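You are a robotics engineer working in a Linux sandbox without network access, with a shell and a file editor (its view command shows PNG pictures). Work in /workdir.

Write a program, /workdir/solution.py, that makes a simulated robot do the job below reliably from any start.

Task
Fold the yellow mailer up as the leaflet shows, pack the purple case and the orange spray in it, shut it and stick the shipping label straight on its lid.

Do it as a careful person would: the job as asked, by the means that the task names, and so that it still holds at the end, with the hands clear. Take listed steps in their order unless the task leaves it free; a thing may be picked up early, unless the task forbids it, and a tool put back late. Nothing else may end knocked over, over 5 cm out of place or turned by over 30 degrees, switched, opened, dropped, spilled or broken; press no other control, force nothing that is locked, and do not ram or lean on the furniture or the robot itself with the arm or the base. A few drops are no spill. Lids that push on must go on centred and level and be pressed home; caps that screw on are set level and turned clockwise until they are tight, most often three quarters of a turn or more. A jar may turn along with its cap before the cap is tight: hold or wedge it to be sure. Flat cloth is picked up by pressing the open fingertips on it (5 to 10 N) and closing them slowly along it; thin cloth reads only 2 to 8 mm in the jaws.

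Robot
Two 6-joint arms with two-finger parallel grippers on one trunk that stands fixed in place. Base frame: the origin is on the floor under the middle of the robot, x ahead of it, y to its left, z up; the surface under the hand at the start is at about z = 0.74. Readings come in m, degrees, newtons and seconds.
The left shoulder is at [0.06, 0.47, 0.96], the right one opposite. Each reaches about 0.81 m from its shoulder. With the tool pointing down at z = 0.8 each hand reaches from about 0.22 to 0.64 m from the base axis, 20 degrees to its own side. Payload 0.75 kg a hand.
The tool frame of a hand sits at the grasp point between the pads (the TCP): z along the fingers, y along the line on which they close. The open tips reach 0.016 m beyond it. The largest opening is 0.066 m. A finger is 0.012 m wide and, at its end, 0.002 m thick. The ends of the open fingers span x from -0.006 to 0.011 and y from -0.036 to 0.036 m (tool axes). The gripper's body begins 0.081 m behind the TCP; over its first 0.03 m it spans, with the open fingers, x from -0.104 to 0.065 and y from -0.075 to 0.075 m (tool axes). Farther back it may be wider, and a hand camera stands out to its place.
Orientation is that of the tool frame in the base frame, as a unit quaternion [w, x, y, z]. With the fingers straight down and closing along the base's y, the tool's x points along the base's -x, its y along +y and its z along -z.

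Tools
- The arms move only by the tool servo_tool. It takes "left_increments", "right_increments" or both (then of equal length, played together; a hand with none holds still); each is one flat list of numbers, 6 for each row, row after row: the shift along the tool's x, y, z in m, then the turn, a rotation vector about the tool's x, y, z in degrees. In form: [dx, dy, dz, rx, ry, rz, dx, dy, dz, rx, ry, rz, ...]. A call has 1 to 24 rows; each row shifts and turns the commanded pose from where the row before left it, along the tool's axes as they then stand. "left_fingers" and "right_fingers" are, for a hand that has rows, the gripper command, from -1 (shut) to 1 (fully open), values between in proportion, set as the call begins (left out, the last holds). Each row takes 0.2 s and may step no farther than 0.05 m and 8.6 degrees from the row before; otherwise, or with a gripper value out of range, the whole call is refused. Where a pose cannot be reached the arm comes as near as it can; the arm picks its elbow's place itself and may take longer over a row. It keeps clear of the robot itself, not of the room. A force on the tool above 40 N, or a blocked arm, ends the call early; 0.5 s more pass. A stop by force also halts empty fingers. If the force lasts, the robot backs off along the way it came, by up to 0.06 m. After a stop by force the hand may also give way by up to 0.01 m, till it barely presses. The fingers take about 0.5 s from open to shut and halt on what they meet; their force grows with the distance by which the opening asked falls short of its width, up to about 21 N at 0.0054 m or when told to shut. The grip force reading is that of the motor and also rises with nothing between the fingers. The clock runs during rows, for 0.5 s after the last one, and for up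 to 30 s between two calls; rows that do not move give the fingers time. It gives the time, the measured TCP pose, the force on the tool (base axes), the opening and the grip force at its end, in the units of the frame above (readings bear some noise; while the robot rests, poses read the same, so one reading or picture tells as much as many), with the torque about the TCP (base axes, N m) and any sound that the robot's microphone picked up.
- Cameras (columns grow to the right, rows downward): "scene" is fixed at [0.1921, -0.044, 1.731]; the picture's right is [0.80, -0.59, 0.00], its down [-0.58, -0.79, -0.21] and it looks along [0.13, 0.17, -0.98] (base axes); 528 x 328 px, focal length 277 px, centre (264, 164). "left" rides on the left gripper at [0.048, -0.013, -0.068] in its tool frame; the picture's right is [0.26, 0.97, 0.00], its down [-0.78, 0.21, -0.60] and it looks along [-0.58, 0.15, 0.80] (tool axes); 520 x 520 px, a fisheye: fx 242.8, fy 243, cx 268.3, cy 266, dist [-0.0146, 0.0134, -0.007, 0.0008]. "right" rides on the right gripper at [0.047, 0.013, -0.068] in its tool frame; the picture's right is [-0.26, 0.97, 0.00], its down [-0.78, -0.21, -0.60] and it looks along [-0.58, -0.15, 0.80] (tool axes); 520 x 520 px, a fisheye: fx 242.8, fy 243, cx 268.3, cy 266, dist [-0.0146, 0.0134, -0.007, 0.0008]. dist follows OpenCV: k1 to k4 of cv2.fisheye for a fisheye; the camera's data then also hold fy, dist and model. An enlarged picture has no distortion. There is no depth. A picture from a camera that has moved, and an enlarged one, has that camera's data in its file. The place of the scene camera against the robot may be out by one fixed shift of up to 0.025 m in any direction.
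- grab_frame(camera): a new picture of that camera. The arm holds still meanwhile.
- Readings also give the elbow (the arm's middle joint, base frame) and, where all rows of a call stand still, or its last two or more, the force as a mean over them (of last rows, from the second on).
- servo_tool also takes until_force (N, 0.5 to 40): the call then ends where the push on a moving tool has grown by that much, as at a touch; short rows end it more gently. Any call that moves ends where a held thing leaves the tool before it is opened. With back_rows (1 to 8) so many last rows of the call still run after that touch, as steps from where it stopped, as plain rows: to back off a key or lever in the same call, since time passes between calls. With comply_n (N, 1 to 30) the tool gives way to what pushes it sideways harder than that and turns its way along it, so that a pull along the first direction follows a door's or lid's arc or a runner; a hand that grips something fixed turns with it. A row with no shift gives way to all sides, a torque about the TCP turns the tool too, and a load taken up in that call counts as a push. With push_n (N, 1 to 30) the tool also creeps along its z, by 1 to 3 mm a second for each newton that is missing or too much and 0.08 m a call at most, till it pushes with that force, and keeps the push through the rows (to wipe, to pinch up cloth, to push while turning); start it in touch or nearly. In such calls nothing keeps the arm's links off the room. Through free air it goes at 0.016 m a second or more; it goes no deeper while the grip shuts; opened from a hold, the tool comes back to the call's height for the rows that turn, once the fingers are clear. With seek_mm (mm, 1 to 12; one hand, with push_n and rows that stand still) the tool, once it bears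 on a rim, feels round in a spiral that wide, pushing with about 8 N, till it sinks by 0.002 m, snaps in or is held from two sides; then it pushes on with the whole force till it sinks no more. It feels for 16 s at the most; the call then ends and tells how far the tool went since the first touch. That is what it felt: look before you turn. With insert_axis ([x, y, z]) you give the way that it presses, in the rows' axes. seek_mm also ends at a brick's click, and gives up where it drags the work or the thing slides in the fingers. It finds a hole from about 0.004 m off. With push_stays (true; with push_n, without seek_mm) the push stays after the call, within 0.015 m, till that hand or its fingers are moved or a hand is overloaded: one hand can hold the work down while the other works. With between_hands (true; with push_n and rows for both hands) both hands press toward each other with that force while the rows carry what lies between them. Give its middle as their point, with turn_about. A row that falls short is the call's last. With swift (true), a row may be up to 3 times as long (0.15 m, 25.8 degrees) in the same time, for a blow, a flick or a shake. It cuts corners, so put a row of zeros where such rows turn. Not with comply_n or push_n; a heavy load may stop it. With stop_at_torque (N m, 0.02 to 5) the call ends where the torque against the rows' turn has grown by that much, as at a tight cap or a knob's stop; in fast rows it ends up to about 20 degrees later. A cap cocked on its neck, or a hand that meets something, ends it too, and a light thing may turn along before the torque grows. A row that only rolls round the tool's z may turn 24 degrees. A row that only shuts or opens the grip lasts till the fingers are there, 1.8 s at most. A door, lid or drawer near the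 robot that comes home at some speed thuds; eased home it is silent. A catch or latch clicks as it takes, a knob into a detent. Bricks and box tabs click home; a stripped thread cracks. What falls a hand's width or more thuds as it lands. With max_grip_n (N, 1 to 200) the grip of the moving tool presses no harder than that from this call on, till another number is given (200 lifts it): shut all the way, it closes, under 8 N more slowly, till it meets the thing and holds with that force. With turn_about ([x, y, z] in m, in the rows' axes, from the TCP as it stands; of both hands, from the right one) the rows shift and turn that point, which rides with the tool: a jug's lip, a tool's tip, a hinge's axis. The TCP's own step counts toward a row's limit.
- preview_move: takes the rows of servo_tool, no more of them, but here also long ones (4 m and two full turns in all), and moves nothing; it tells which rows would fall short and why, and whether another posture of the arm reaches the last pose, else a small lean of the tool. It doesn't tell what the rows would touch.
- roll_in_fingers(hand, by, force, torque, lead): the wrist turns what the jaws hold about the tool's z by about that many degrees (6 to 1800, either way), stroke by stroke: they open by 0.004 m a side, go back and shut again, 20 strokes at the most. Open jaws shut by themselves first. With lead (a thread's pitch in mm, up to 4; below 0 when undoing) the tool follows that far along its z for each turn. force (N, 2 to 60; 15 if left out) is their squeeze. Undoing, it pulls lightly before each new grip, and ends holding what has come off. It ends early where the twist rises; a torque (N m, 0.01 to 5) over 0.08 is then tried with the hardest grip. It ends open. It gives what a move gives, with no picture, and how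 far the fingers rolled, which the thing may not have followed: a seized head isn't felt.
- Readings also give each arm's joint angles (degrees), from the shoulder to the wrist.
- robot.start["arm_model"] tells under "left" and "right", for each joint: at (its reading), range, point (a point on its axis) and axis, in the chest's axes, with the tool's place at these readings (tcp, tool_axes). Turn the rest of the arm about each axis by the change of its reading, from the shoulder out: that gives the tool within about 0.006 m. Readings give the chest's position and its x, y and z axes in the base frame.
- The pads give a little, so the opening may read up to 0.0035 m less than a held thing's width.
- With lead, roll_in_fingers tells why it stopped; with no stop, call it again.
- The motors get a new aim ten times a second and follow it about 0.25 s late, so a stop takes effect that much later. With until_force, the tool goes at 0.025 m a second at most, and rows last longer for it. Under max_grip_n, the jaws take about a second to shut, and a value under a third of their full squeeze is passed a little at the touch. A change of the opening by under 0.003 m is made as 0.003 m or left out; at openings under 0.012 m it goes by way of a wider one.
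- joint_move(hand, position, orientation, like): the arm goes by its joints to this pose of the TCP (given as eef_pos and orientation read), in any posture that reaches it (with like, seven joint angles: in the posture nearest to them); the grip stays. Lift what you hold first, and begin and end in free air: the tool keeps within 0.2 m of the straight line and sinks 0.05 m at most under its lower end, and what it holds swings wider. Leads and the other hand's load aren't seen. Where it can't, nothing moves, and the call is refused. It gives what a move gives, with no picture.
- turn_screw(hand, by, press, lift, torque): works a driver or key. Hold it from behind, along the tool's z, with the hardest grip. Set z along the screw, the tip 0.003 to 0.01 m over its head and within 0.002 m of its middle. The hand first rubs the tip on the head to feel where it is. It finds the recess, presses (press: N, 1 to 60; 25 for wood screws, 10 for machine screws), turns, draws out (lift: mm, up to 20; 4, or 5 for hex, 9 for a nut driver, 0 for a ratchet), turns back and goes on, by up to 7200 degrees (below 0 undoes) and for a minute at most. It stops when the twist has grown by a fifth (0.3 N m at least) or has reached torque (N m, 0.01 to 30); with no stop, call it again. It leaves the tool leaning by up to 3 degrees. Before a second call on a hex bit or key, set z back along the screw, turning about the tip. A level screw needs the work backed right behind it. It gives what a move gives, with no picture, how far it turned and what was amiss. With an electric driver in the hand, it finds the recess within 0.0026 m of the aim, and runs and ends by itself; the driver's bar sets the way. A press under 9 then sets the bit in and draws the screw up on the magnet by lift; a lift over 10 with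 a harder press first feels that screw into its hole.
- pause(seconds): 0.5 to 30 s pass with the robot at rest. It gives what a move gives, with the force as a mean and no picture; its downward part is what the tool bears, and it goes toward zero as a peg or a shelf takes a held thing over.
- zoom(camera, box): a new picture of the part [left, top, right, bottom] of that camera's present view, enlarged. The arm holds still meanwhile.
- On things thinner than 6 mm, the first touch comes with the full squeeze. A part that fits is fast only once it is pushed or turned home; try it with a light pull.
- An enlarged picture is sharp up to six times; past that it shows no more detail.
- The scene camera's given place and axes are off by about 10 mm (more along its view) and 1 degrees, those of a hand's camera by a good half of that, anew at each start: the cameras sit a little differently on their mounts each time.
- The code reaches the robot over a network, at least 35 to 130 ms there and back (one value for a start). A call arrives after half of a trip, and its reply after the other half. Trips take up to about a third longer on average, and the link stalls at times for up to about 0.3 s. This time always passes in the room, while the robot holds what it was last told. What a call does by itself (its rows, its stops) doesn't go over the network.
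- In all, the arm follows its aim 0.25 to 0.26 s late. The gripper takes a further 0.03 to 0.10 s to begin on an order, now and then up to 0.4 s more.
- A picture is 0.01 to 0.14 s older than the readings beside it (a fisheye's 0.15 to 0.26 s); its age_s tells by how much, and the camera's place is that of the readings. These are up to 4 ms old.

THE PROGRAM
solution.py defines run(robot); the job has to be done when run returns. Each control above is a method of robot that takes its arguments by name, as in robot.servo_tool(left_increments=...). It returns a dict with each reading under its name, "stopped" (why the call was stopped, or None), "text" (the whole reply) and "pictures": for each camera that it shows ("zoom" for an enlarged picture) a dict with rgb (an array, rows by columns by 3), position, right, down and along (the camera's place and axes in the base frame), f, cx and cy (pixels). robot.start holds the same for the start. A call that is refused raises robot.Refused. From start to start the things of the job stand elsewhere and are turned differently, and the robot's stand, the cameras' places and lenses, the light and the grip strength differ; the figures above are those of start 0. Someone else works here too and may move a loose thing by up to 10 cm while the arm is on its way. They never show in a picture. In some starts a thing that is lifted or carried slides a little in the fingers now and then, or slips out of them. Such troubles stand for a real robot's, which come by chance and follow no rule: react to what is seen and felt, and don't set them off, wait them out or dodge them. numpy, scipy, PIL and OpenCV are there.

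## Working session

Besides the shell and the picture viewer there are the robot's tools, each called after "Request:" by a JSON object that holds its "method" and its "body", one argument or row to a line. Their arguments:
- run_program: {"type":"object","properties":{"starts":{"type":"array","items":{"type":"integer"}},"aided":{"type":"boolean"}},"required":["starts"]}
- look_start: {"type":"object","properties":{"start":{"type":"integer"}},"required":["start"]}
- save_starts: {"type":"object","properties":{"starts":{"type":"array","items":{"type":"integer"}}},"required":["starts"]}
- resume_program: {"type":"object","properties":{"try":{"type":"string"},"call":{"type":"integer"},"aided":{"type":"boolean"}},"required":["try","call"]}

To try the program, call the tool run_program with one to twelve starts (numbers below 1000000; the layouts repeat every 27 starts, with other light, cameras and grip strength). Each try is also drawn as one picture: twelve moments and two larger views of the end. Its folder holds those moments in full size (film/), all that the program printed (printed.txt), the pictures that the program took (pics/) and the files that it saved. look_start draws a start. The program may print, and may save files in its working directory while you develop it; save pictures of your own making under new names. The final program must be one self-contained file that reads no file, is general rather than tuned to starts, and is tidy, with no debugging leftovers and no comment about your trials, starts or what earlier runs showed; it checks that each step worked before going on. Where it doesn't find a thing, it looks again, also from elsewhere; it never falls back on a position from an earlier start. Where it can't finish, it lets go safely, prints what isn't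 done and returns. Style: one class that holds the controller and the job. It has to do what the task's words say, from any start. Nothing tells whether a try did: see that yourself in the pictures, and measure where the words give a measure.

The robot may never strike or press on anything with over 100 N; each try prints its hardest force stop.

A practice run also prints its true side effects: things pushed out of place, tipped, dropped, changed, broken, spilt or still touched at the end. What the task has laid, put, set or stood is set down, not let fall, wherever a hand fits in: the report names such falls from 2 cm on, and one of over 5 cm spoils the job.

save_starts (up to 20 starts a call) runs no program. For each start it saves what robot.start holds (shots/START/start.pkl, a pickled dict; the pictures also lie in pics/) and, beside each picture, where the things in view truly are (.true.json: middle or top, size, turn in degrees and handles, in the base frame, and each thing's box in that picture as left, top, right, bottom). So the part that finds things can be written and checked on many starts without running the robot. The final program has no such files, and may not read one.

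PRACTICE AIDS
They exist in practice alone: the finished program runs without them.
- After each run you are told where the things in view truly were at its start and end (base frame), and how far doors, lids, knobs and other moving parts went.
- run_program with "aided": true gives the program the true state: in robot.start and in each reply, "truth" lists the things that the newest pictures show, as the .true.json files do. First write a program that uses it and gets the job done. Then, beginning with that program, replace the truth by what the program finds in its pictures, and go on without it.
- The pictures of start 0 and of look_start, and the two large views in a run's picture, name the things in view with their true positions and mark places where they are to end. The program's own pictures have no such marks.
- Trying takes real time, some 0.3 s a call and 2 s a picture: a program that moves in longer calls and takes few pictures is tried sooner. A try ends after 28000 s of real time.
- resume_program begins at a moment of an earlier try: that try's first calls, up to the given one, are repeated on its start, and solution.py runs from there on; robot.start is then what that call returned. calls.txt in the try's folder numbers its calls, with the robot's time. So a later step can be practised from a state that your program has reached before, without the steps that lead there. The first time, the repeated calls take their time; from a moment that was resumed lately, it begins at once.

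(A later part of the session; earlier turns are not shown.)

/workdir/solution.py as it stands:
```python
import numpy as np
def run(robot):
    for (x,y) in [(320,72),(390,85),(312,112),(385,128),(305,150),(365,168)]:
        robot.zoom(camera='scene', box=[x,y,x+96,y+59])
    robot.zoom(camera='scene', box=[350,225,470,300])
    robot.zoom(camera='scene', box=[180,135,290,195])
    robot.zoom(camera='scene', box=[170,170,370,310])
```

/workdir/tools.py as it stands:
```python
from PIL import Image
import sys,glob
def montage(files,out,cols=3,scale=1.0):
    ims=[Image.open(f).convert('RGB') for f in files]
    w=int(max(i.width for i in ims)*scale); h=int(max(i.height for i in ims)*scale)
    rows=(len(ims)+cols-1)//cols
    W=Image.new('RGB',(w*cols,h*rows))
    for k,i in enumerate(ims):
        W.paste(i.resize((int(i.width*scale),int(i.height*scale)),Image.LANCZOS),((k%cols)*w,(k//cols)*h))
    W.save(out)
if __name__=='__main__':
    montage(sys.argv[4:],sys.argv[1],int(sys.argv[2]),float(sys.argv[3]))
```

View /workdir/tmp/a.png

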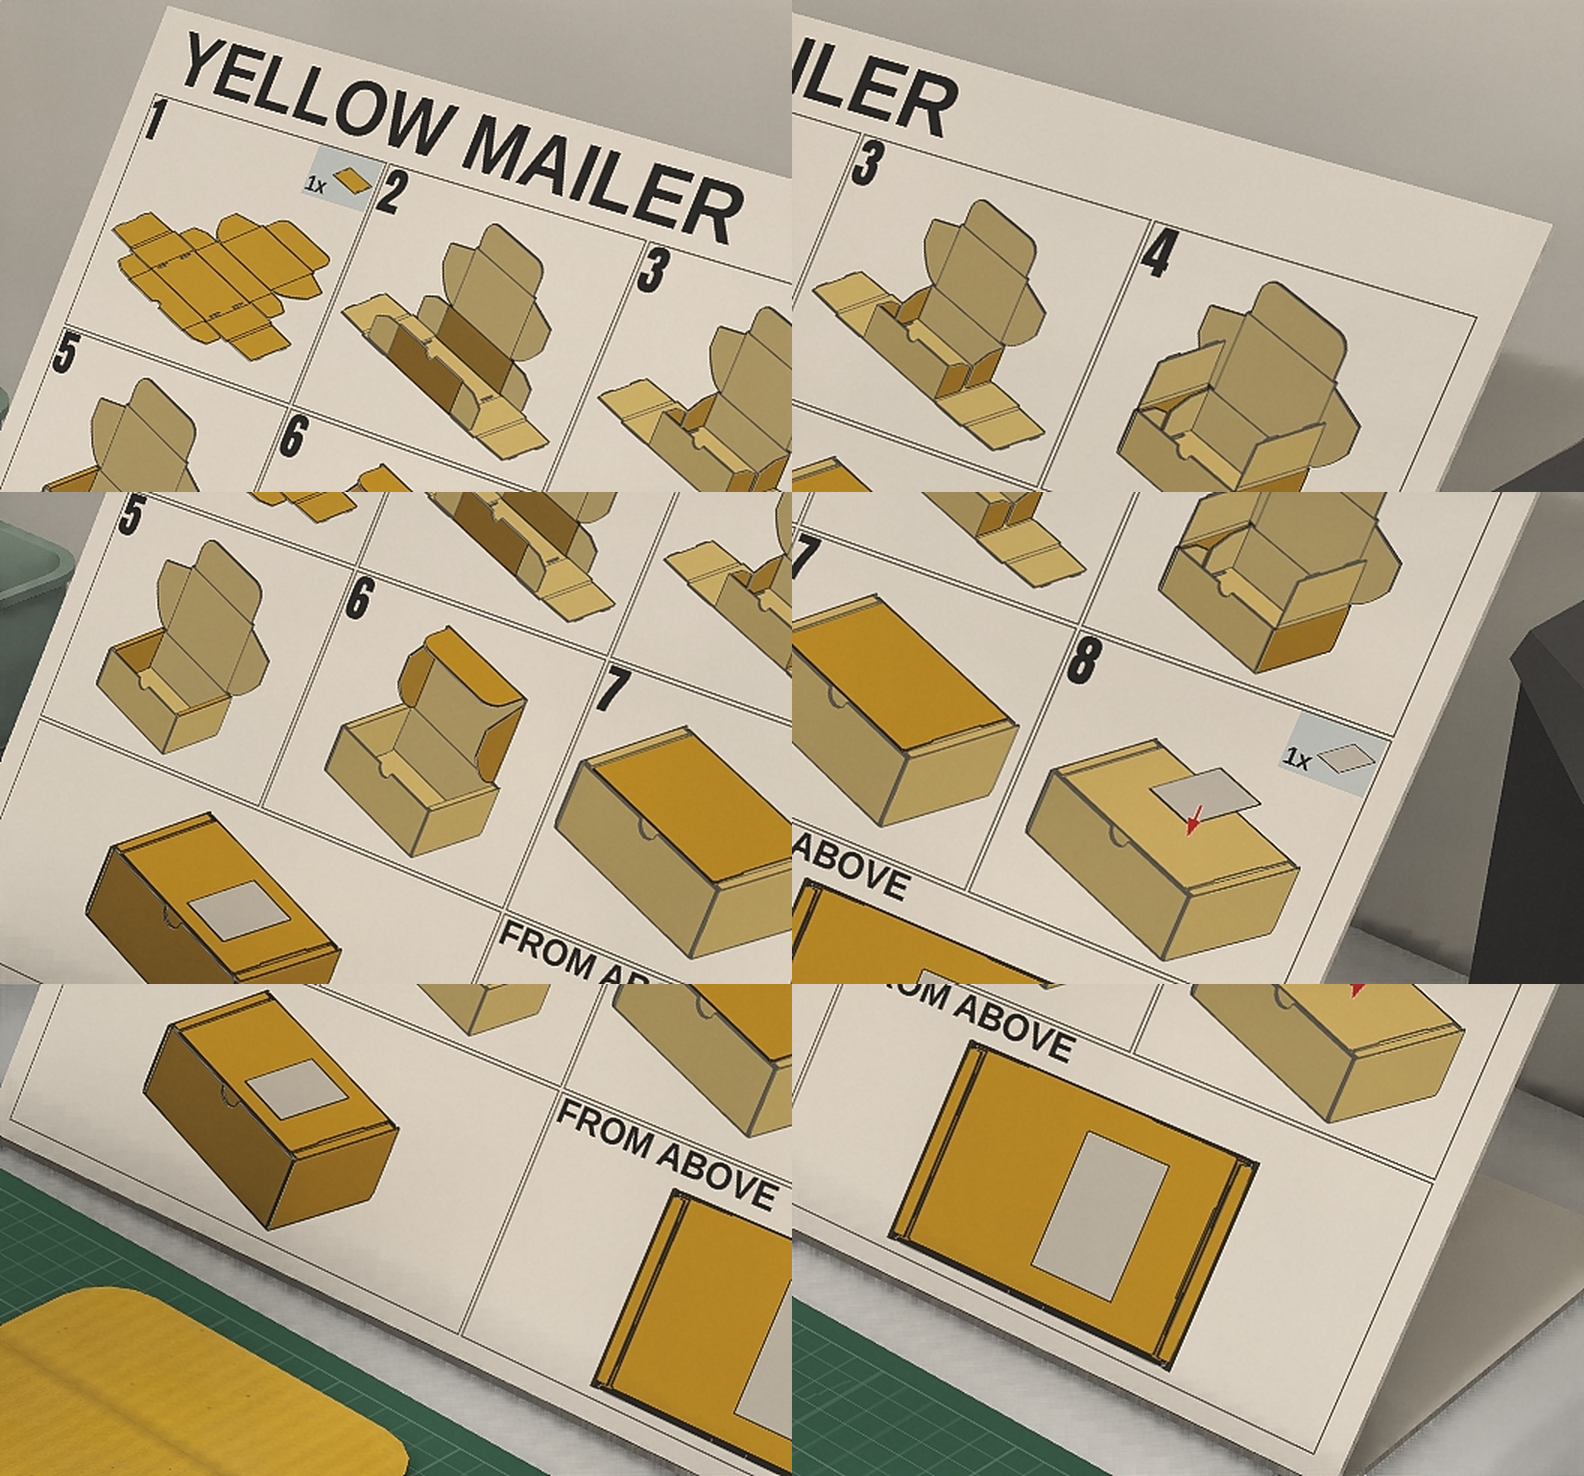

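View /workdir/tmp/b.png

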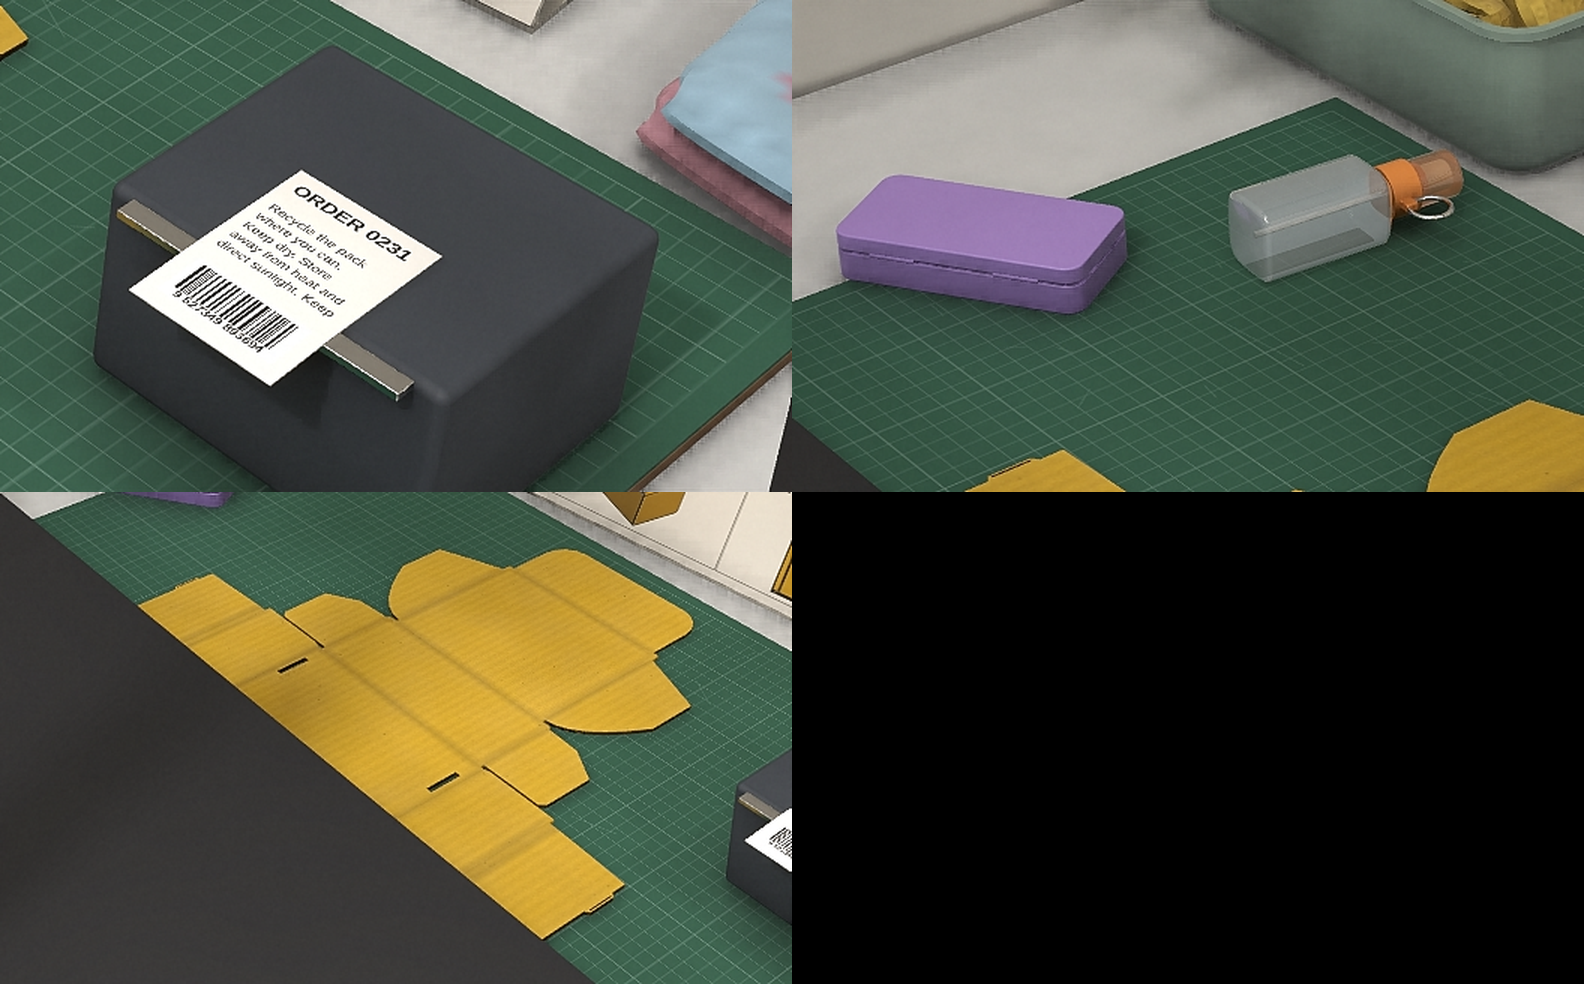

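```bash
cd /workdir
cat > lib0.py <<'E'
import numpy as np, json, pickle, os
from scipy.spatial.transform import Rotation as Rot
np.set_printoptions(precision=4,suppress=True,linewidth=200)
DOWN=np.array([[-1,0,0],[0,1,0],[0,0,-1.]])
def rot(v): return Rot.from_rotvec(np.radians(np.asarray(v,float))).as_matrix()
def rvec(R): return np.degrees(Rot.from_matrix(R).as_rotvec())
def qmat(q): return Rot.from_quat([q[1],q[2],q[3],q[0]]).as_matrix()
def frame(z,y):
    z=np.array(z,float);z/=np.linalg.norm(z);y=np.array(y,float);y-=z*(y@z);y/=np.linalg.norm(y)
    return np.c_[np.cross(y,z),y,z]
class C:
    def __init__(s,robot):
        s.robot=robot; s.r=robot.start; s.log=[]
        s.cmd={h:s.pose(h) for h in('left','right')}
    def pose(s,h): return np.array(s.r[h+'_eef_pos']),qmat(s.r[h+'_orientation'])
    def rows(s,h,way,step,ang):
        p,R=s.cmd[h]; out=[]
        for q,Q in way:
            q=p if q is None else np.array(q,float); Q=R if Q is None else Q
            w=rvec(R.T@Q); n=int(max(1,np.ceil(np.linalg.norm(q-p)/step),np.ceil(np.linalg.norm(w)/ang)))
            d=(q-p)/n
            for i in range(n):
                out.append(np.r_[R.T@d,w/n]); R=R@rot(w/n); p=p+d
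        return out
    def go(s,left=None,right=None,step=.03,ang=8,lf=None,rf=None,**kw):
        rows={h:s.rows(h,w,step,ang) for h,w in(('left',left),('right',right)) if w}
        n=max(len(v) for v in rows.values())
        for v in rows.values(): v+= [np.zeros(6)]*(n-len(v))
        for i in range(0,n,24):
            a={h+'_increments':[float(x) for r in v[i:i+24] for x in r] for h,v in rows.items()}
            if lf is not None: a['left_fingers']=lf
            if rf is not None: a['right_fingers']=rf
            s.r=s.robot.servo_tool(**a,**kw)
            for h,v in rows.items():
                p,R=s.cmd[h]
                for r in v[i:i+24]: p=p+R@r[:3]; R=R@rot(r[3:])
                s.cmd[h]=(p,R)
            if s.r['stopped']: print('STOP',s.r['stopped']); break
        return s.r
    def show(s,tag,hands=('left','right')):
        for h in hands:
            p,R=s.pose(h); q,Q=s.cmd[h]
            print(tag,h[0],'p',p,'err mm',np.round((p-q)*1e3,1),'deg',np.round(rvec(R@Q.T),1),'F',s.r[h+'_ft_force'],'op',s.r[h+'_opening'],'J',s.r[h+'_joint angles'])
    def pic(s,cam,box=None):
        r=s.robot.grab_frame(camera=cam) if box is None else s.robot.zoom(camera=cam,box=box)
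        return r['pictures'][cam if box is None else 'zoom']
E
cat > e.py <<'E'
def run(robot):
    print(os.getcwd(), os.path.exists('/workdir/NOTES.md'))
    c=C(robot); c.show('start')
    for i in range(3):
        c.go(left=[(None,None)],right=[(None,None)]); c.show('zero')
    c.go(left=[((.35,.45,1.0),DOWN)],right=[((.35,-.3,1.0),DOWN)]); c.show('away')
    for i in range(2):
        c.go(left=[(None,None)],right=[(None,None)]); c.show('zero')
    c.pic('scene',[200,105,350,250])
    for b in ([205,110,285,160],[265,110,345,160],[205,150,285,200],[265,150,345,200],[235,195,315,245]): c.pic('scene',b)
    c.go(right=[((.35,.07,1.0),DOWN)]); c.show('over',['right']); c.pic('right')
    c.go(right=[((.35,.07,.9),DOWN)]); c.show('over',['right']); c.pic('right')
    c.go(right=[((.30,.07,.8),DOWN)],rf=-1); c.show('over',['right']); c.pic('right')
    for i in range(8):
        c.go(right=[((.30,.07-.002*(i+1),.8),DOWN)]); c.show('small',['right'])
    c.go(right=[((.30,.07,.78),DOWN)]); c.show('over',['right'])
    r=c.go(right=[((.30,.07,.74),DOWN)],step=.003,until_force=5); c.show('touch',['right']); print(r['text'])
    r=c.go(right=[(None,None)]); c.show('zero',['right'])
    c.pic('right')
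    p=c.cmd['right'][0]
    r=c.go(right=[(p+[0,-.02,0],None)],step=.005); c.show('drag',['right']);print(r['truth'][0])
    p=c.cmd['right'][0]
    r=c.go(right=[(p+[0,0,.1],None)]); c.show('up',['right'])
E
cat lib0.py e.py > solution.py
```

```text
(no output)
```

Request:
{"method": "run_program", "body": {
  "starts": [0],
  "aided": true
}}

```text
start 0: the program ran to its end; ended at 27 s after 32 calls; force stops 0; side effects: none; picture: runs/006_start0/film.png
truly, at the start (base frame, m): yellow mailer middle [0.3, 0.076, 0.749], turned -90.0 degrees; purple case middle [0.306, 0.376, 0.759], turned -174.0 degrees; yellow mailer inside top [0.304, 0.076, 0.751], turned -90.0 degrees; orange spray middle [0.539, 0.348, 0.765], turned -96.0 degrees; shipping label middle [0.41, -0.236, 0.823], turned -90.0 degrees; yellow mailer right back ear middle [0.389, -0.035, 0.749], turned to 0.0 degrees (shut 90.0, open 0.0); yellow mailer right outer wall middle [0.3, -0.044, 0.749], turned to 0.0 degrees (shut 90.0, open 0.0); yellow mailer right wall top middle [0.3, -0.079, 0.749], turned to -0.0 degrees (shut 90.0, open 0.0); yellow mailer right inner wall middle [0.3, -0.113, 0.749], turned to -0.0 degrees (shut 90.0, open 0.0); yellow mailer back wall middle [0.391, 0.076, 0.749], turned to -0.0 degrees (shut 90.0, open 0.0); packing board middle [0.392, 0.076, 0.744], turned -90.0 degrees; yellow mailer right lid wing middle [0.48, -0.024, 0.749], turned to 0.0 degrees (shut 90.0, open 0.0); yellow mailer right front ear middle [0.211, -0.035, 0.749], turned to -0.0 degrees (shut 90.0, open 0.0); yellow mailer lid middle [0.479, 0.076, 0.749], turned to 0.0 degrees (shut 90.0, open 0.0); yellow mailer front wall middle [0.21, 0.076, 0.749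], turned to 0.0 degrees (shut 90.0, open 0.0); label feeder middle [0.453, -0.236, 0.785], turned -90.0 degrees
truly, at the end (base frame, m): yellow mailer middle [0.299, 0.073, 0.749], turned -90.0 degrees; purple case middle [0.306, 0.376, 0.759], turned -174.0 degrees; yellow mailer inside top [0.303, 0.073, 0.751], turned -90.0 degrees; orange spray middle [0.539, 0.348, 0.765], turned -96.0 degrees; shipping label middle [0.41, -0.236, 0.823], turned -90.0 degrees; yellow mailer right outer wall middle [0.3, -0.047, 0.749], turned to 0.0 degrees (shut 90.0, open 0.0); yellow mailer right wall top middle [0.3, -0.081, 0.749], turned to -0.0 degrees (shut 90.0, open 0.0); yellow mailer right front ear middle [0.211, -0.038, 0.749], turned to 0.0 degrees (shut 90.0, open 0.0); yellow mailer right back ear middle [0.389, -0.037, 0.749], turned to 0.0 degrees (shut 90.0, open 0.0); yellow mailer right inner wall middle [0.3, -0.116, 0.75], turned to -0.0 degrees (shut 90.0, open 0.0); yellow mailer front wall middle [0.209, 0.073, 0.749], turned to 0.0 degrees (shut 90.0, open 0.0); yellow mailer back wall middle [0.39, 0.074, 0.749], turned to -0.0 degrees (shut 90.0, open 0.0); packing board middle [0.392, 0.076, 0.744], turned -90.0 degrees; yellow mailer right lid wing middle [0.48, -0.026, 0.749], turned to 0.0 degrees (shut 90.0, open 0.0); yellow mailer lid middle [0.479, 0.075, 0.749], turned to 0.0 degrees (shut 90.0, open 0.0); yellow mailer left outer wall middle [0.299, 0.193, 0.749], turned to 0.0 degrees (shut 90.0, open 0.0)
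truly, parts that move: yellow mailer right back ear turns from 90 (shut) to 0 (open) degrees: 0 at the start, 0 to 0 on the way, 0 at the end; yellow mailer right outer wall turns from 90 (shut) to 0 (open) degrees: 0 at the start, 0 to 0 on the way, 0 at the end; yellow mailer right wall top turns from 90 (shut) to 0 (open) degrees: -0 at the start, -0 to -0 on the way, -0 at the end; yellow mailer right inner wall turns from 90 (shut) to 0 (open) degrees: -0 at the start, -0 to -0 on the way, -0 at the end; yellow mailer back wall turns from 90 (shut) to 0 (open) degrees: -0 at the start, -0 to -0 on the way, -0 at the end; yellow mailer right lid wing turns from 90 (shut) to 0 (open) degrees: 0 at the start, 0 to 0 on the way, 0 at the end; yellow mailer right front ear turns from 90 (shut) to 0 (open) degrees: -0 at the start, -0 to -0 on the way, 0 at the end; yellow mailer lid turns from 90 (shut) to 0 (open) degrees: 0 at the start, 0 to 0 on the way, 0 at the end
 46.0, 0.0, 70.7, -0.1, 64.4, 62.9]
small r p [ 0.2981 -0.0091  0.7878] err mm [ -1.9 -67.1 -12.2] deg [-1.3  0.5 -0.1] F [7.3, 17.1, -3.9] op 0.0 J [62.7, 46.0, 0.0, 71.4, -0.1, 64.0, 62.8]
small r p [ 0.2978 -0.012   0.7865] err mm [ -2.2 -68.  -13.5] deg [-1.4  0.6 -0.1] F [7.6, 16.7, -6.0] op 0.0 J [62.6, 45.7, 0.0, 72.2, -0.1, 63.6, 62.7]
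small r p [ 0.2976 -0.0131  0.7865] err mm [ -2.4 -67.1 -13.5] deg [-1.4  0.5 -0.1] F [7.9, 17.4, -4.4] op 0.0 J [62.6, 45.5, 0.0, 72.7, -0.1, 63.3, 62.7]
over r p [0.3016 0.0042 0.7854] err mm [  1.6 -65.8   5.4] deg [ 0.2 -0.3 -0.1] F [-6.8, -15.5, 2.0] op 0.0 J [63.0, 47.7, 0.0, 68.6, -0.1, 63.4, 63.1]
STOP stopped in row 6 (right hand): the force on the tool changed by as much as was asked; the commanded pose now lies on the row's line, as far along as the tool got
touch r p [0.3023 0.0051 0.7749] err mm [  2.3 -64.9  34.9] deg [ 0.2 -0.5 -0.1] F [3.5, 5.2, -2.4] op 0.0 J [63.1, 49.0, 0.0, 68.3, -0.3, 62.3, 63.2]
clock: 23.2
left_eef_pos: [0.3512, 0.4498, 0.9986]
left_orientation: [-0.004, -0.003, 1.0, 0.0]
left_ft_force: [-1.7, 0.5, -0.7]
left_wrist_torque: [-0.1, -0.19, 0.0]
left_opening: 0.066
left_grip_force: 0.1
left_joint angles: [3.9, -11.0, 0.0, 114.0, 0.1, 77.5, 4.2]
left_elbow: [0.0612, 0.47, 1.2662]
right_eef_pos: [0.3023, 0.0051, 0.7749]
right_orientation: [0.004, 0.001, 1.0, 0.002]
right_ft_force: [3.5, 5.2, -2.4]
right_wrist_torque: [0.28, -0.06, -0.04]
right_opening: 0.0
right_grip_force: 15.1
right_joint angles: [63.1, 49.0, 0.0, 68.3, -0.3, 62.3, 63.2]
right_elbow: [0.18, -0.2331, 1.1119]
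right joints allow a turn about the tool's z of: [110.0, -230.0]
chest position: [0.0, -0.0, 0.96]
chest axes: [[1.0, 0.0, 0.0], [0.0, 1.0, 0.0], [0.0, 0.0, 1.0]]
stopped in row 6 (right hand): the force on the tool changed by as much as was asked; the commanded pose now lies on the row's line, as far along as the tool got
zero r p [0.3016 0.0037 0.7734] err mm [  1.6 -66.3  33.4] deg [-0.  -0.3 -0.1] F [3.1, 5.6, -2.3] op 0.0 J [63.1, 49.0, 0.0, 68.6, -0.3, 62.3, 63.2]
drag r p [ 0.2978 -0.0153  0.7675] err mm [ -2.2 -65.3  27.5] deg [-0.7  0.3 -0.1] F [7.8, 17.1, -5.1] op 0.0 J [62.4, 46.7, 0.0, 74.5, 0.1, 59.6, 62.4]
{'name': 'yellow mailer', 'centre': [0.299, 0.074, 0.749], 'size': [0.176, 0.118, 0.003], 'yaw': -90.0, 'tilt': 0, 'foot_top_z': [0.748, 0.751]}
up r p [ 0.2983 -0.0189  0.8596] err mm [ -1.7 -68.9  19.6] deg [-1.4  0.7 -0.1] F [-1.8, -2.1, -7.9] op 0.0 J [62.1, 38.2, 0.0, 71.2, 0.1, 72.1, 62.2]
```

```bash
cd /workdir; d=$(ls -d runs/* | tail -1); cat $d/printed.txt; ls $d/pics/*.png
```

```text
/workdir/runs/006_start0 True
start l p [0.3953 0.3462 1.0582] err mm [0. 0. 0.] deg [0. 0. 0.] F [-0.3, 0.2, -0.8] op 0.066 J [20.3, 0.1, 0.0, 90.3, -0.1, 90.3, 20.2]
start r p [ 0.3508 -0.0443  0.9578] err mm [0. 0. 0.] deg [0. 0. 0.] F [0.1, 0.1, 0.2] op 0.066 J [55.7, 34.4, 0.0, 58.7, 0.0, 87.7, 55.7]
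zero l p [0.3953 0.3464 1.0582] err mm [0.  0.2 0. ] deg [0. 0. 0.] F [2.4, -0.5, 2.3] op 0.066 J [20.3, 0.1, 0.0, 90.3, -0.2, 90.3, 20.2]
zero r p [ 0.3509 -0.0443  0.9579] err mm [0.1 0.  0.1] deg [0. 0. 0.] F [-2.3, -4.3, -2.1] op 0.066 J [55.7, 34.4, 0.0, 58.7, 0.0, 87.7, 55.7]
zero l p [0.3953 0.3464 1.0581] err mm [ 0.   0.2 -0.1] deg [0. 0. 0.] F [2.7, -1.3, 2.2] op 0.066 J [20.3, 0.1, 0.0, 90.3, -0.2, 90.3, 20.2]
zero r p [ 0.3509 -0.0442  0.9579] err mm [0.1 0.1 0.1] deg [0. 0. 0.] F [-2.6, -4.0, -1.7] op 0.066 J [55.7, 34.4, 0.0, 58.7, 0.0, 87.7, 55.7]
zero l p [0.3953 0.3464 1.0581] err mm [ 0.   0.2 -0.1] deg [0. 0. 0.] F [1.4, -0.3, 1.4] op 0.066 J [20.3, 0.1, 0.0, 90.3, -0.2, 90.3, 20.2]
zero r p [ 0.3509 -0.0442  0.958 ] err mm [0.1 0.1 0.2] deg [-0.  -0.1  0. ] F [-1.9, -3.6, -1.1] op 0.066 J [55.7, 34.4, 0.0, 58.7, 0.0, 87.7, 55.7]
away l p [0.3522 0.4489 0.9985] err mm [ 2.2 -1.1 -1.5] deg [-0.1  0.6  0.3] F [10.2, -2.2, 3.8] op 0.066 J [4.0, -10.7, 0.0, 113.7, 0.1, 77.7, 4.2]
away r p [ 0.3513 -0.2961  0.9953] err mm [ 1.3  3.9 -4.7] deg [0.3 0.3 0.2] F [10.9, 6.4, 1.6] op 0.066 J [30.6, -2.3, 0.0, 105.3, 0.4, 77.1, 30.3]
zero l p [0.352  0.449  0.9984] err mm [ 2.  -1.  -1.6] deg [-0.1  0.6  0.3] F [10.4, -1.3, 2.7] op 0.066 J [4.0, -10.7, 0.0, 113.7, 0.1, 77.6, 4.2]
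zero r p [ 0.3511 -0.2971  0.9948] err mm [ 1.1  2.9 -5.2] deg [0.3 0.3 0.1] F [9.3, 7.6, 1.7] op 0.066 J [30.5, -2.4, 0.0, 105.5, 0.5, 77.1, 30.2]
zero l p [0.3519 0.449  0.9984] err mm [ 1.9 -1.  -1.6] deg [-0.1  0.6  0.3] F [10.4, -1.5, 3.0] op 0.066 J [4.0, -10.7, 0.0, 113.8, 0.1, 77.6, 4.2]
zero r p [ 0.351  -0.2973  0.9947] err mm [ 1.   2.7 -5.3] deg [0.3 0.3 0.1] F [10.2, 6.1, 0.9] op 0.066 J [30.4, -2.5, 0.0, 105.5, 0.5, 77.2, 30.2]
over r p [0.3499 0.0046 1.0078] err mm [ -0.1 -65.4   7.8] deg [ 0.8 -0.6  0.1] F [-4.4, -8.2, -1.1] op 0.066 J [58.6, 52.7, 0.0, 15.2, 0.0, 111.1, 58.4]
over r p [0.3485 0.0028 0.8894] err mm [ -1.5 -67.2 -10.6] deg [-1.1  0.6  0.1] F [12.7, 20.3, 1.3] op 0.066 J [58.6, 47.0, 0.0, 49.0, 0.0, 85.2, 58.5]
over r p [0.3036 0.0063 0.8051] err mm [  3.6 -63.7   5.1] deg [ 0.6 -0.5 -0.1] F [3.0, 4.0, 2.6] op 0.0 J [62.9, 46.1, 0.0, 67.6, -0.1, 65.6, 63.0]
small r p [0.3029 0.0052 0.8042] err mm [  2.9 -62.8   4.2] deg [ 0.5 -0.5 -0.1] F [3.5, 6.4, 2.9] op 0.0 J [63.0, 46.1, 0.0, 67.8, -0.1, 65.6, 63.1]
small r p [0.301  0.0017 0.7996] err mm [  1.  -64.3  -0.4] deg [-0.1 -0.1 -0.1] F [4.5, 9.1, 1.2] op 0.0 J [63.0, 46.1, 0.0, 68.7, -0.1, 65.2, 63.1]
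small r p [ 0.2999 -0.0013  0.7958] err mm [ -0.1 -65.3  -4.2] deg [-0.5  0.1 -0.1] F [5.1, 12.0, -1.7] op 0.0 J [63.0, 46.1, 0.0, 69.5, -0.1, 64.9, 63.1]
small r p [ 0.2984 -0.0041  0.7924] err mm [ -1.6 -66.1  -7.6] deg [-0.8  0.2 -0.1] F [6.0, 13.7, -2.1] op 0.0 J [63.0, 46.1, 0.0, 70.3, -0.1, 64.5, 63.1]
small r p [ 0.2984 -0.0063  0.7907] err mm [ -1.6 -66.3  -9.3] deg [-1.   0.5 -0.1] F [6.7, 15.7, -3.2] op 0.0 J [62.8, 46.0, 0.0, 70.7, -0.1, 64.4, 62.9]
small r p [ 0.2981 -0.0091  0.7878] err mm [ -1.9 -67.1 -12.2] deg [-1.3  0.5 -0.1] F [7.3, 17.1, -3.9] op 0.0 J [62.7, 46.0, 0.0, 71.4, -0.1, 64.0, 62.8]
small r p [ 0.2978 -0.012   0.7865] err mm [ -2.2 -68.  -13.5] deg [-1.4  0.6 -0.1] F [7.6, 16.7, -6.0] op 0.0 J [62.6, 45.7, 0.0, 72.2, -0.1, 63.6, 62.7]
small r p [ 0.2976 -0.0131  0.7865] err mm [ -2.4 -67.1 -13.5] deg [-1.4  0.5 -0.1] F [7.9, 17.4, -4.4] op 0.0 J [62.6, 45.5, 0.0, 72.7, -0.1, 63.3, 62.7]
over r p [0.3016 0.0042 0.7854] err mm [  1.6 -65.8   5.4] deg [ 0.2 -0.3 -0.1] F [-6.8, -15.5, 2.0] op 0.0 J [63.0, 47.7, 0.0, 68.6, -0.1, 63.4, 63.1]
STOP stopped in row 6 (right hand): the force on the tool changed by as much as was asked; the commanded pose now lies on the row's line, as far along as the tool got
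touch r p [0.3023 0.0051 0.7749] err mm [  2.3 -64.9  34.9] deg [ 0.2 -0.5 -0.1] F [3.5, 5.2, -2.4] op 0.0 J [63.1, 49.0, 0.0, 68.3, -0.3, 62.3, 63.2]
clock: 23.2
left_eef_pos: [0.3512, 0.4498, 0.9986]
left_orientation: [-0.004, -0.003, 1.0, 0.0]
left_ft_force: [-1.7, 0.5, -0.7]
left_wrist_torque: [-0.1, -0.19, 0.0]
left_opening: 0.066
left_grip_force: 0.1
left_joint angles: [3.9, -11.0, 0.0, 114.0, 0.1, 77.5, 4.2]
left_elbow: [0.0612, 0.47, 1.2662]
right_eef_pos: [0.3023, 0.0051, 0.7749]
right_orientation: [0.004, 0.001, 1.0, 0.002]
right_ft_force: [3.5, 5.2, -2.4]
right_wrist_torque: [0.28, -0.06, -0.04]
right_opening: 0.0
right_grip_force: 15.1
right_joint angles: [63.1, 49.0, 0.0, 68.3, -0.3, 62.3, 63.2]
right_elbow: [0.18, -0.2331, 1.1119]
right joints allow a turn about the tool's z of: [110.0, -230.0]
chest position: [0.0, -0.0, 0.96]
chest axes: [[1.0, 0.0, 0.0], [0.0, 1.0, 0.0], [0.0, 0.0, 1.0]]
stopped in row 6 (right hand): the force on the tool changed by as much as was asked; the commanded pose now lies on the row's line, as far along as the tool got
zero r p [0.3016 0.0037 0.7734] err mm [  1.6 -66.3  33.4] deg [-0.  -0.3 -0.1] F [3.1, 5.6, -2.3] op 0.0 J [63.1, 49.0, 0.0, 68.6, -0.3, 62.3, 63.2]
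drag r p [ 0.2978 -0.0153  0.7675] err mm [ -2.2 -65.3  27.5] deg [-0.7  0.3 -0.1] F [7.8, 17.1, -5.1] op 0.0 J [62.4, 46.7, 0.0, 74.5, 0.1, 59.6, 62.4]
{'name': 'yellow mailer', 'centre': [0.299, 0.074, 0.749], 'size': [0.176, 0.118, 0.003], 'yaw': -90.0, 'tilt': 0, 'foot_top_z': [0.748, 0.751]}
up r p [ 0.2983 -0.0189  0.8596] err mm [ -1.7 -68.9  19.6] deg [-1.4  0.7 -0.1] F [-1.8, -2.1, -7.9] op 0.0 J [62.1, 38.2, 0.0, 71.2, 0.1, 72.1, 62.2]
runs/006_start0/pics/000_left.png
runs/006_start0/pics/000_right.png
runs/006_start0/pics/000_scene.png
runs/006_start0/pics/008_zoom.png
runs/006_start0/pics/009_zoom.png
runs/006_start0/pics/010_zoom.png
runs/006_start0/pics/011_zoom.png
runs/006_start0/pics/012_zoom.png
runs/006_start0/pics/013_zoom.png
runs/006_start0/pics/015_right.png
runs/006_start0/pics/018_right.png
runs/006_start0/pics/020_right.png
runs/006_start0/pics/034_right.png
```

```bash
cd /workdir; d=runs/006_start0/pics; python3 tools.py tmp/a.png 3 1 $d/*zoom.png;  python3 tools.py tmp/b.png 2 1.4 $d/0[1-3]*right.png
```

```text
(no output)
```

View /workdir/tmp/a.png

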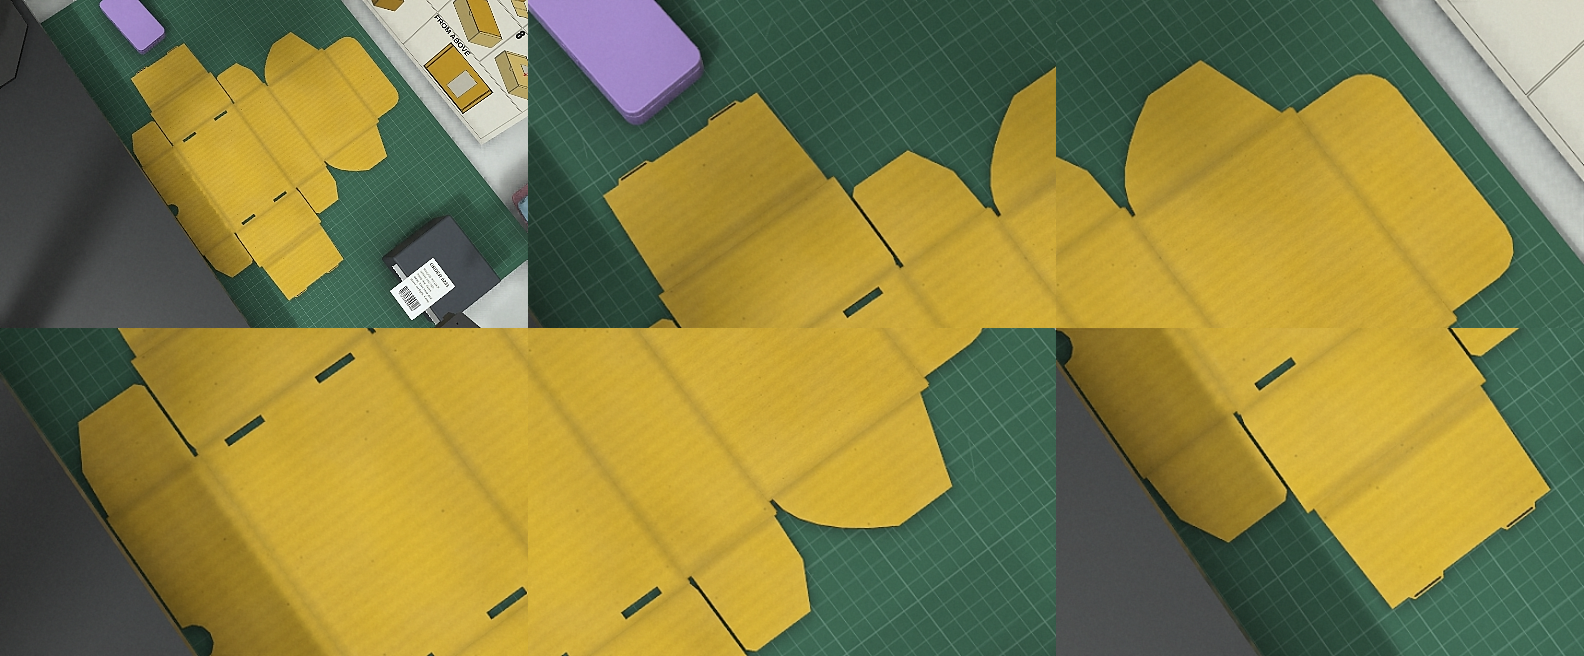

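View /workdir/tmp/b.png

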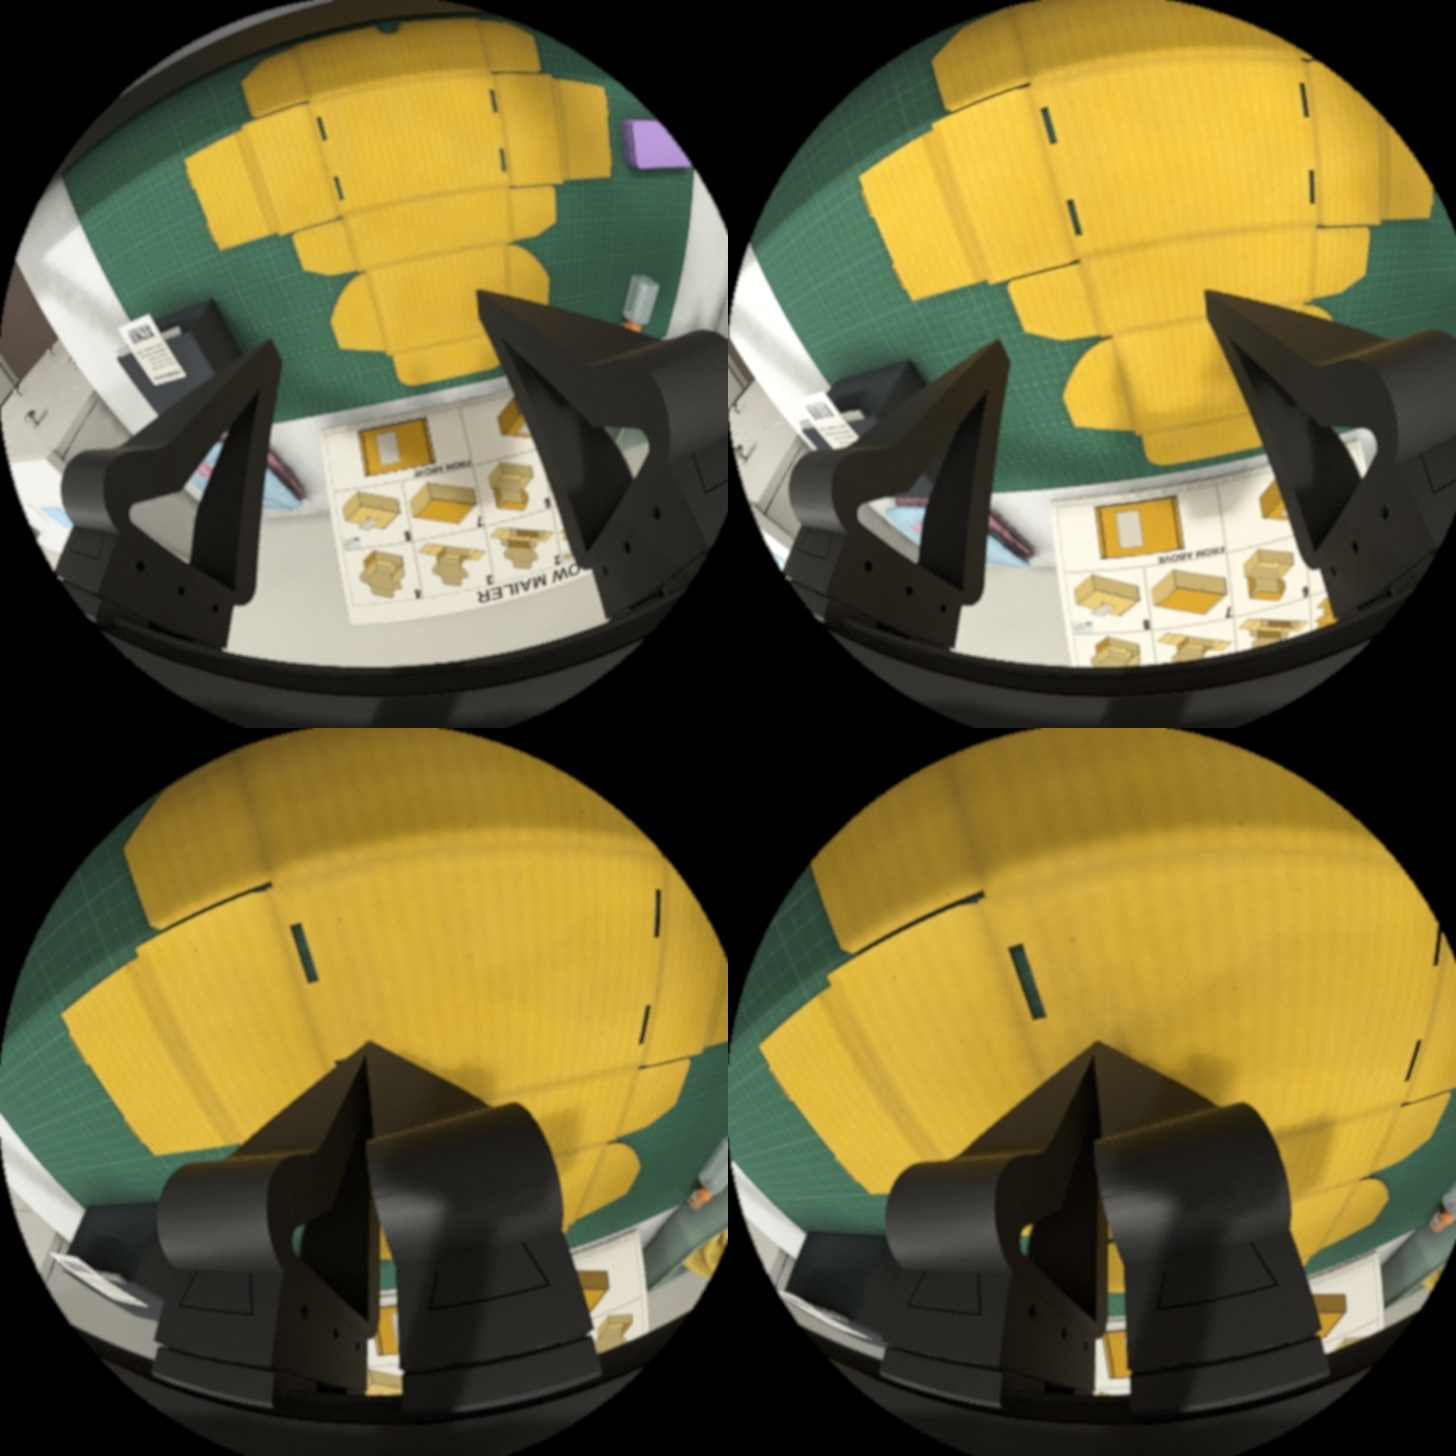

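```bash
cd /workdir; cat > vis.py <<'E'
import numpy as np, json, cv2
from PIL import Image
def load(path):
    path=path.rsplit('.',1)[0] if path.endswith(('.png','.json')) else path
    d=json.load(open(path+'.json')); d={k:(np.array(v) if isinstance(v,list) else v) for k,v in d.items()}
    d['rgb']=np.array(Image.open(path+'.png').convert('RGB')); return d
def camR(c):
    R=np.c_[c['right'],c['down'],c['along']]; u,_,v=np.linalg.svd(R); return u@v
def proj(c,P,pos=None,R=None):
    R=camR(c) if R is None else R; pos=c['position'] if pos is None else pos
    q=(np.asarray(P,float)-pos)@R
    if c.get('model')=='fisheye':
        r=np.hypot(q[...,0],q[...,1])+1e-12; t=np.arctan2(r,q[...,2]); k=c['dist']
        td=t*(1+k[0]*t**2+k[1]*t**4+k[2]*t**6+k[3]*t**8)
        return np.stack([c['cx']+c['f']*td*q[...,0]/r,c['cy']+c['fy']*td*q[...,1]/r],-1)
    return np.stack([c['cx']+c['f']*q[...,0]/q[...,2],c['cy']+c['f']*q[...,1]/q[...,2]],-1)
def rectify(c,x0,x1,y0,y1,z,res,**k):
    xs=np.arange(x1,x0,-res); ys=np.arange(y1,y0,-res)
    X,Y=np.meshgrid(xs,ys,indexing='ij'); uv=proj(c,np.stack([X,Y,np.full_like(X,z)],-1),**k).astype(np.float32)
    return cv2.remap(c['rgb'],uv[...,0],uv[...,1],cv2.INTER_CUBIC),(uv[...,0]>1)&(uv[...,1]>1)&(uv[...,0]<c['rgb'].shape[1]-2)&(uv[...,1]<c['rgb'].shape[0]-2)
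E
python3 -c "
from vis import *
import glob
out=None
for f in sorted(glob.glob('runs/006_start0/pics/*zoom.png')):
    c=load(f); im,m=rectify(c,.15,.62,-.18,.33,.751,.00033333)
    if out is None: out=im
    else: out[m]=im[m]
Image.fromarray(out).save('tmp/a.png'); print(out.shape)
"
```

```text
(1411, 1531, 3)
```

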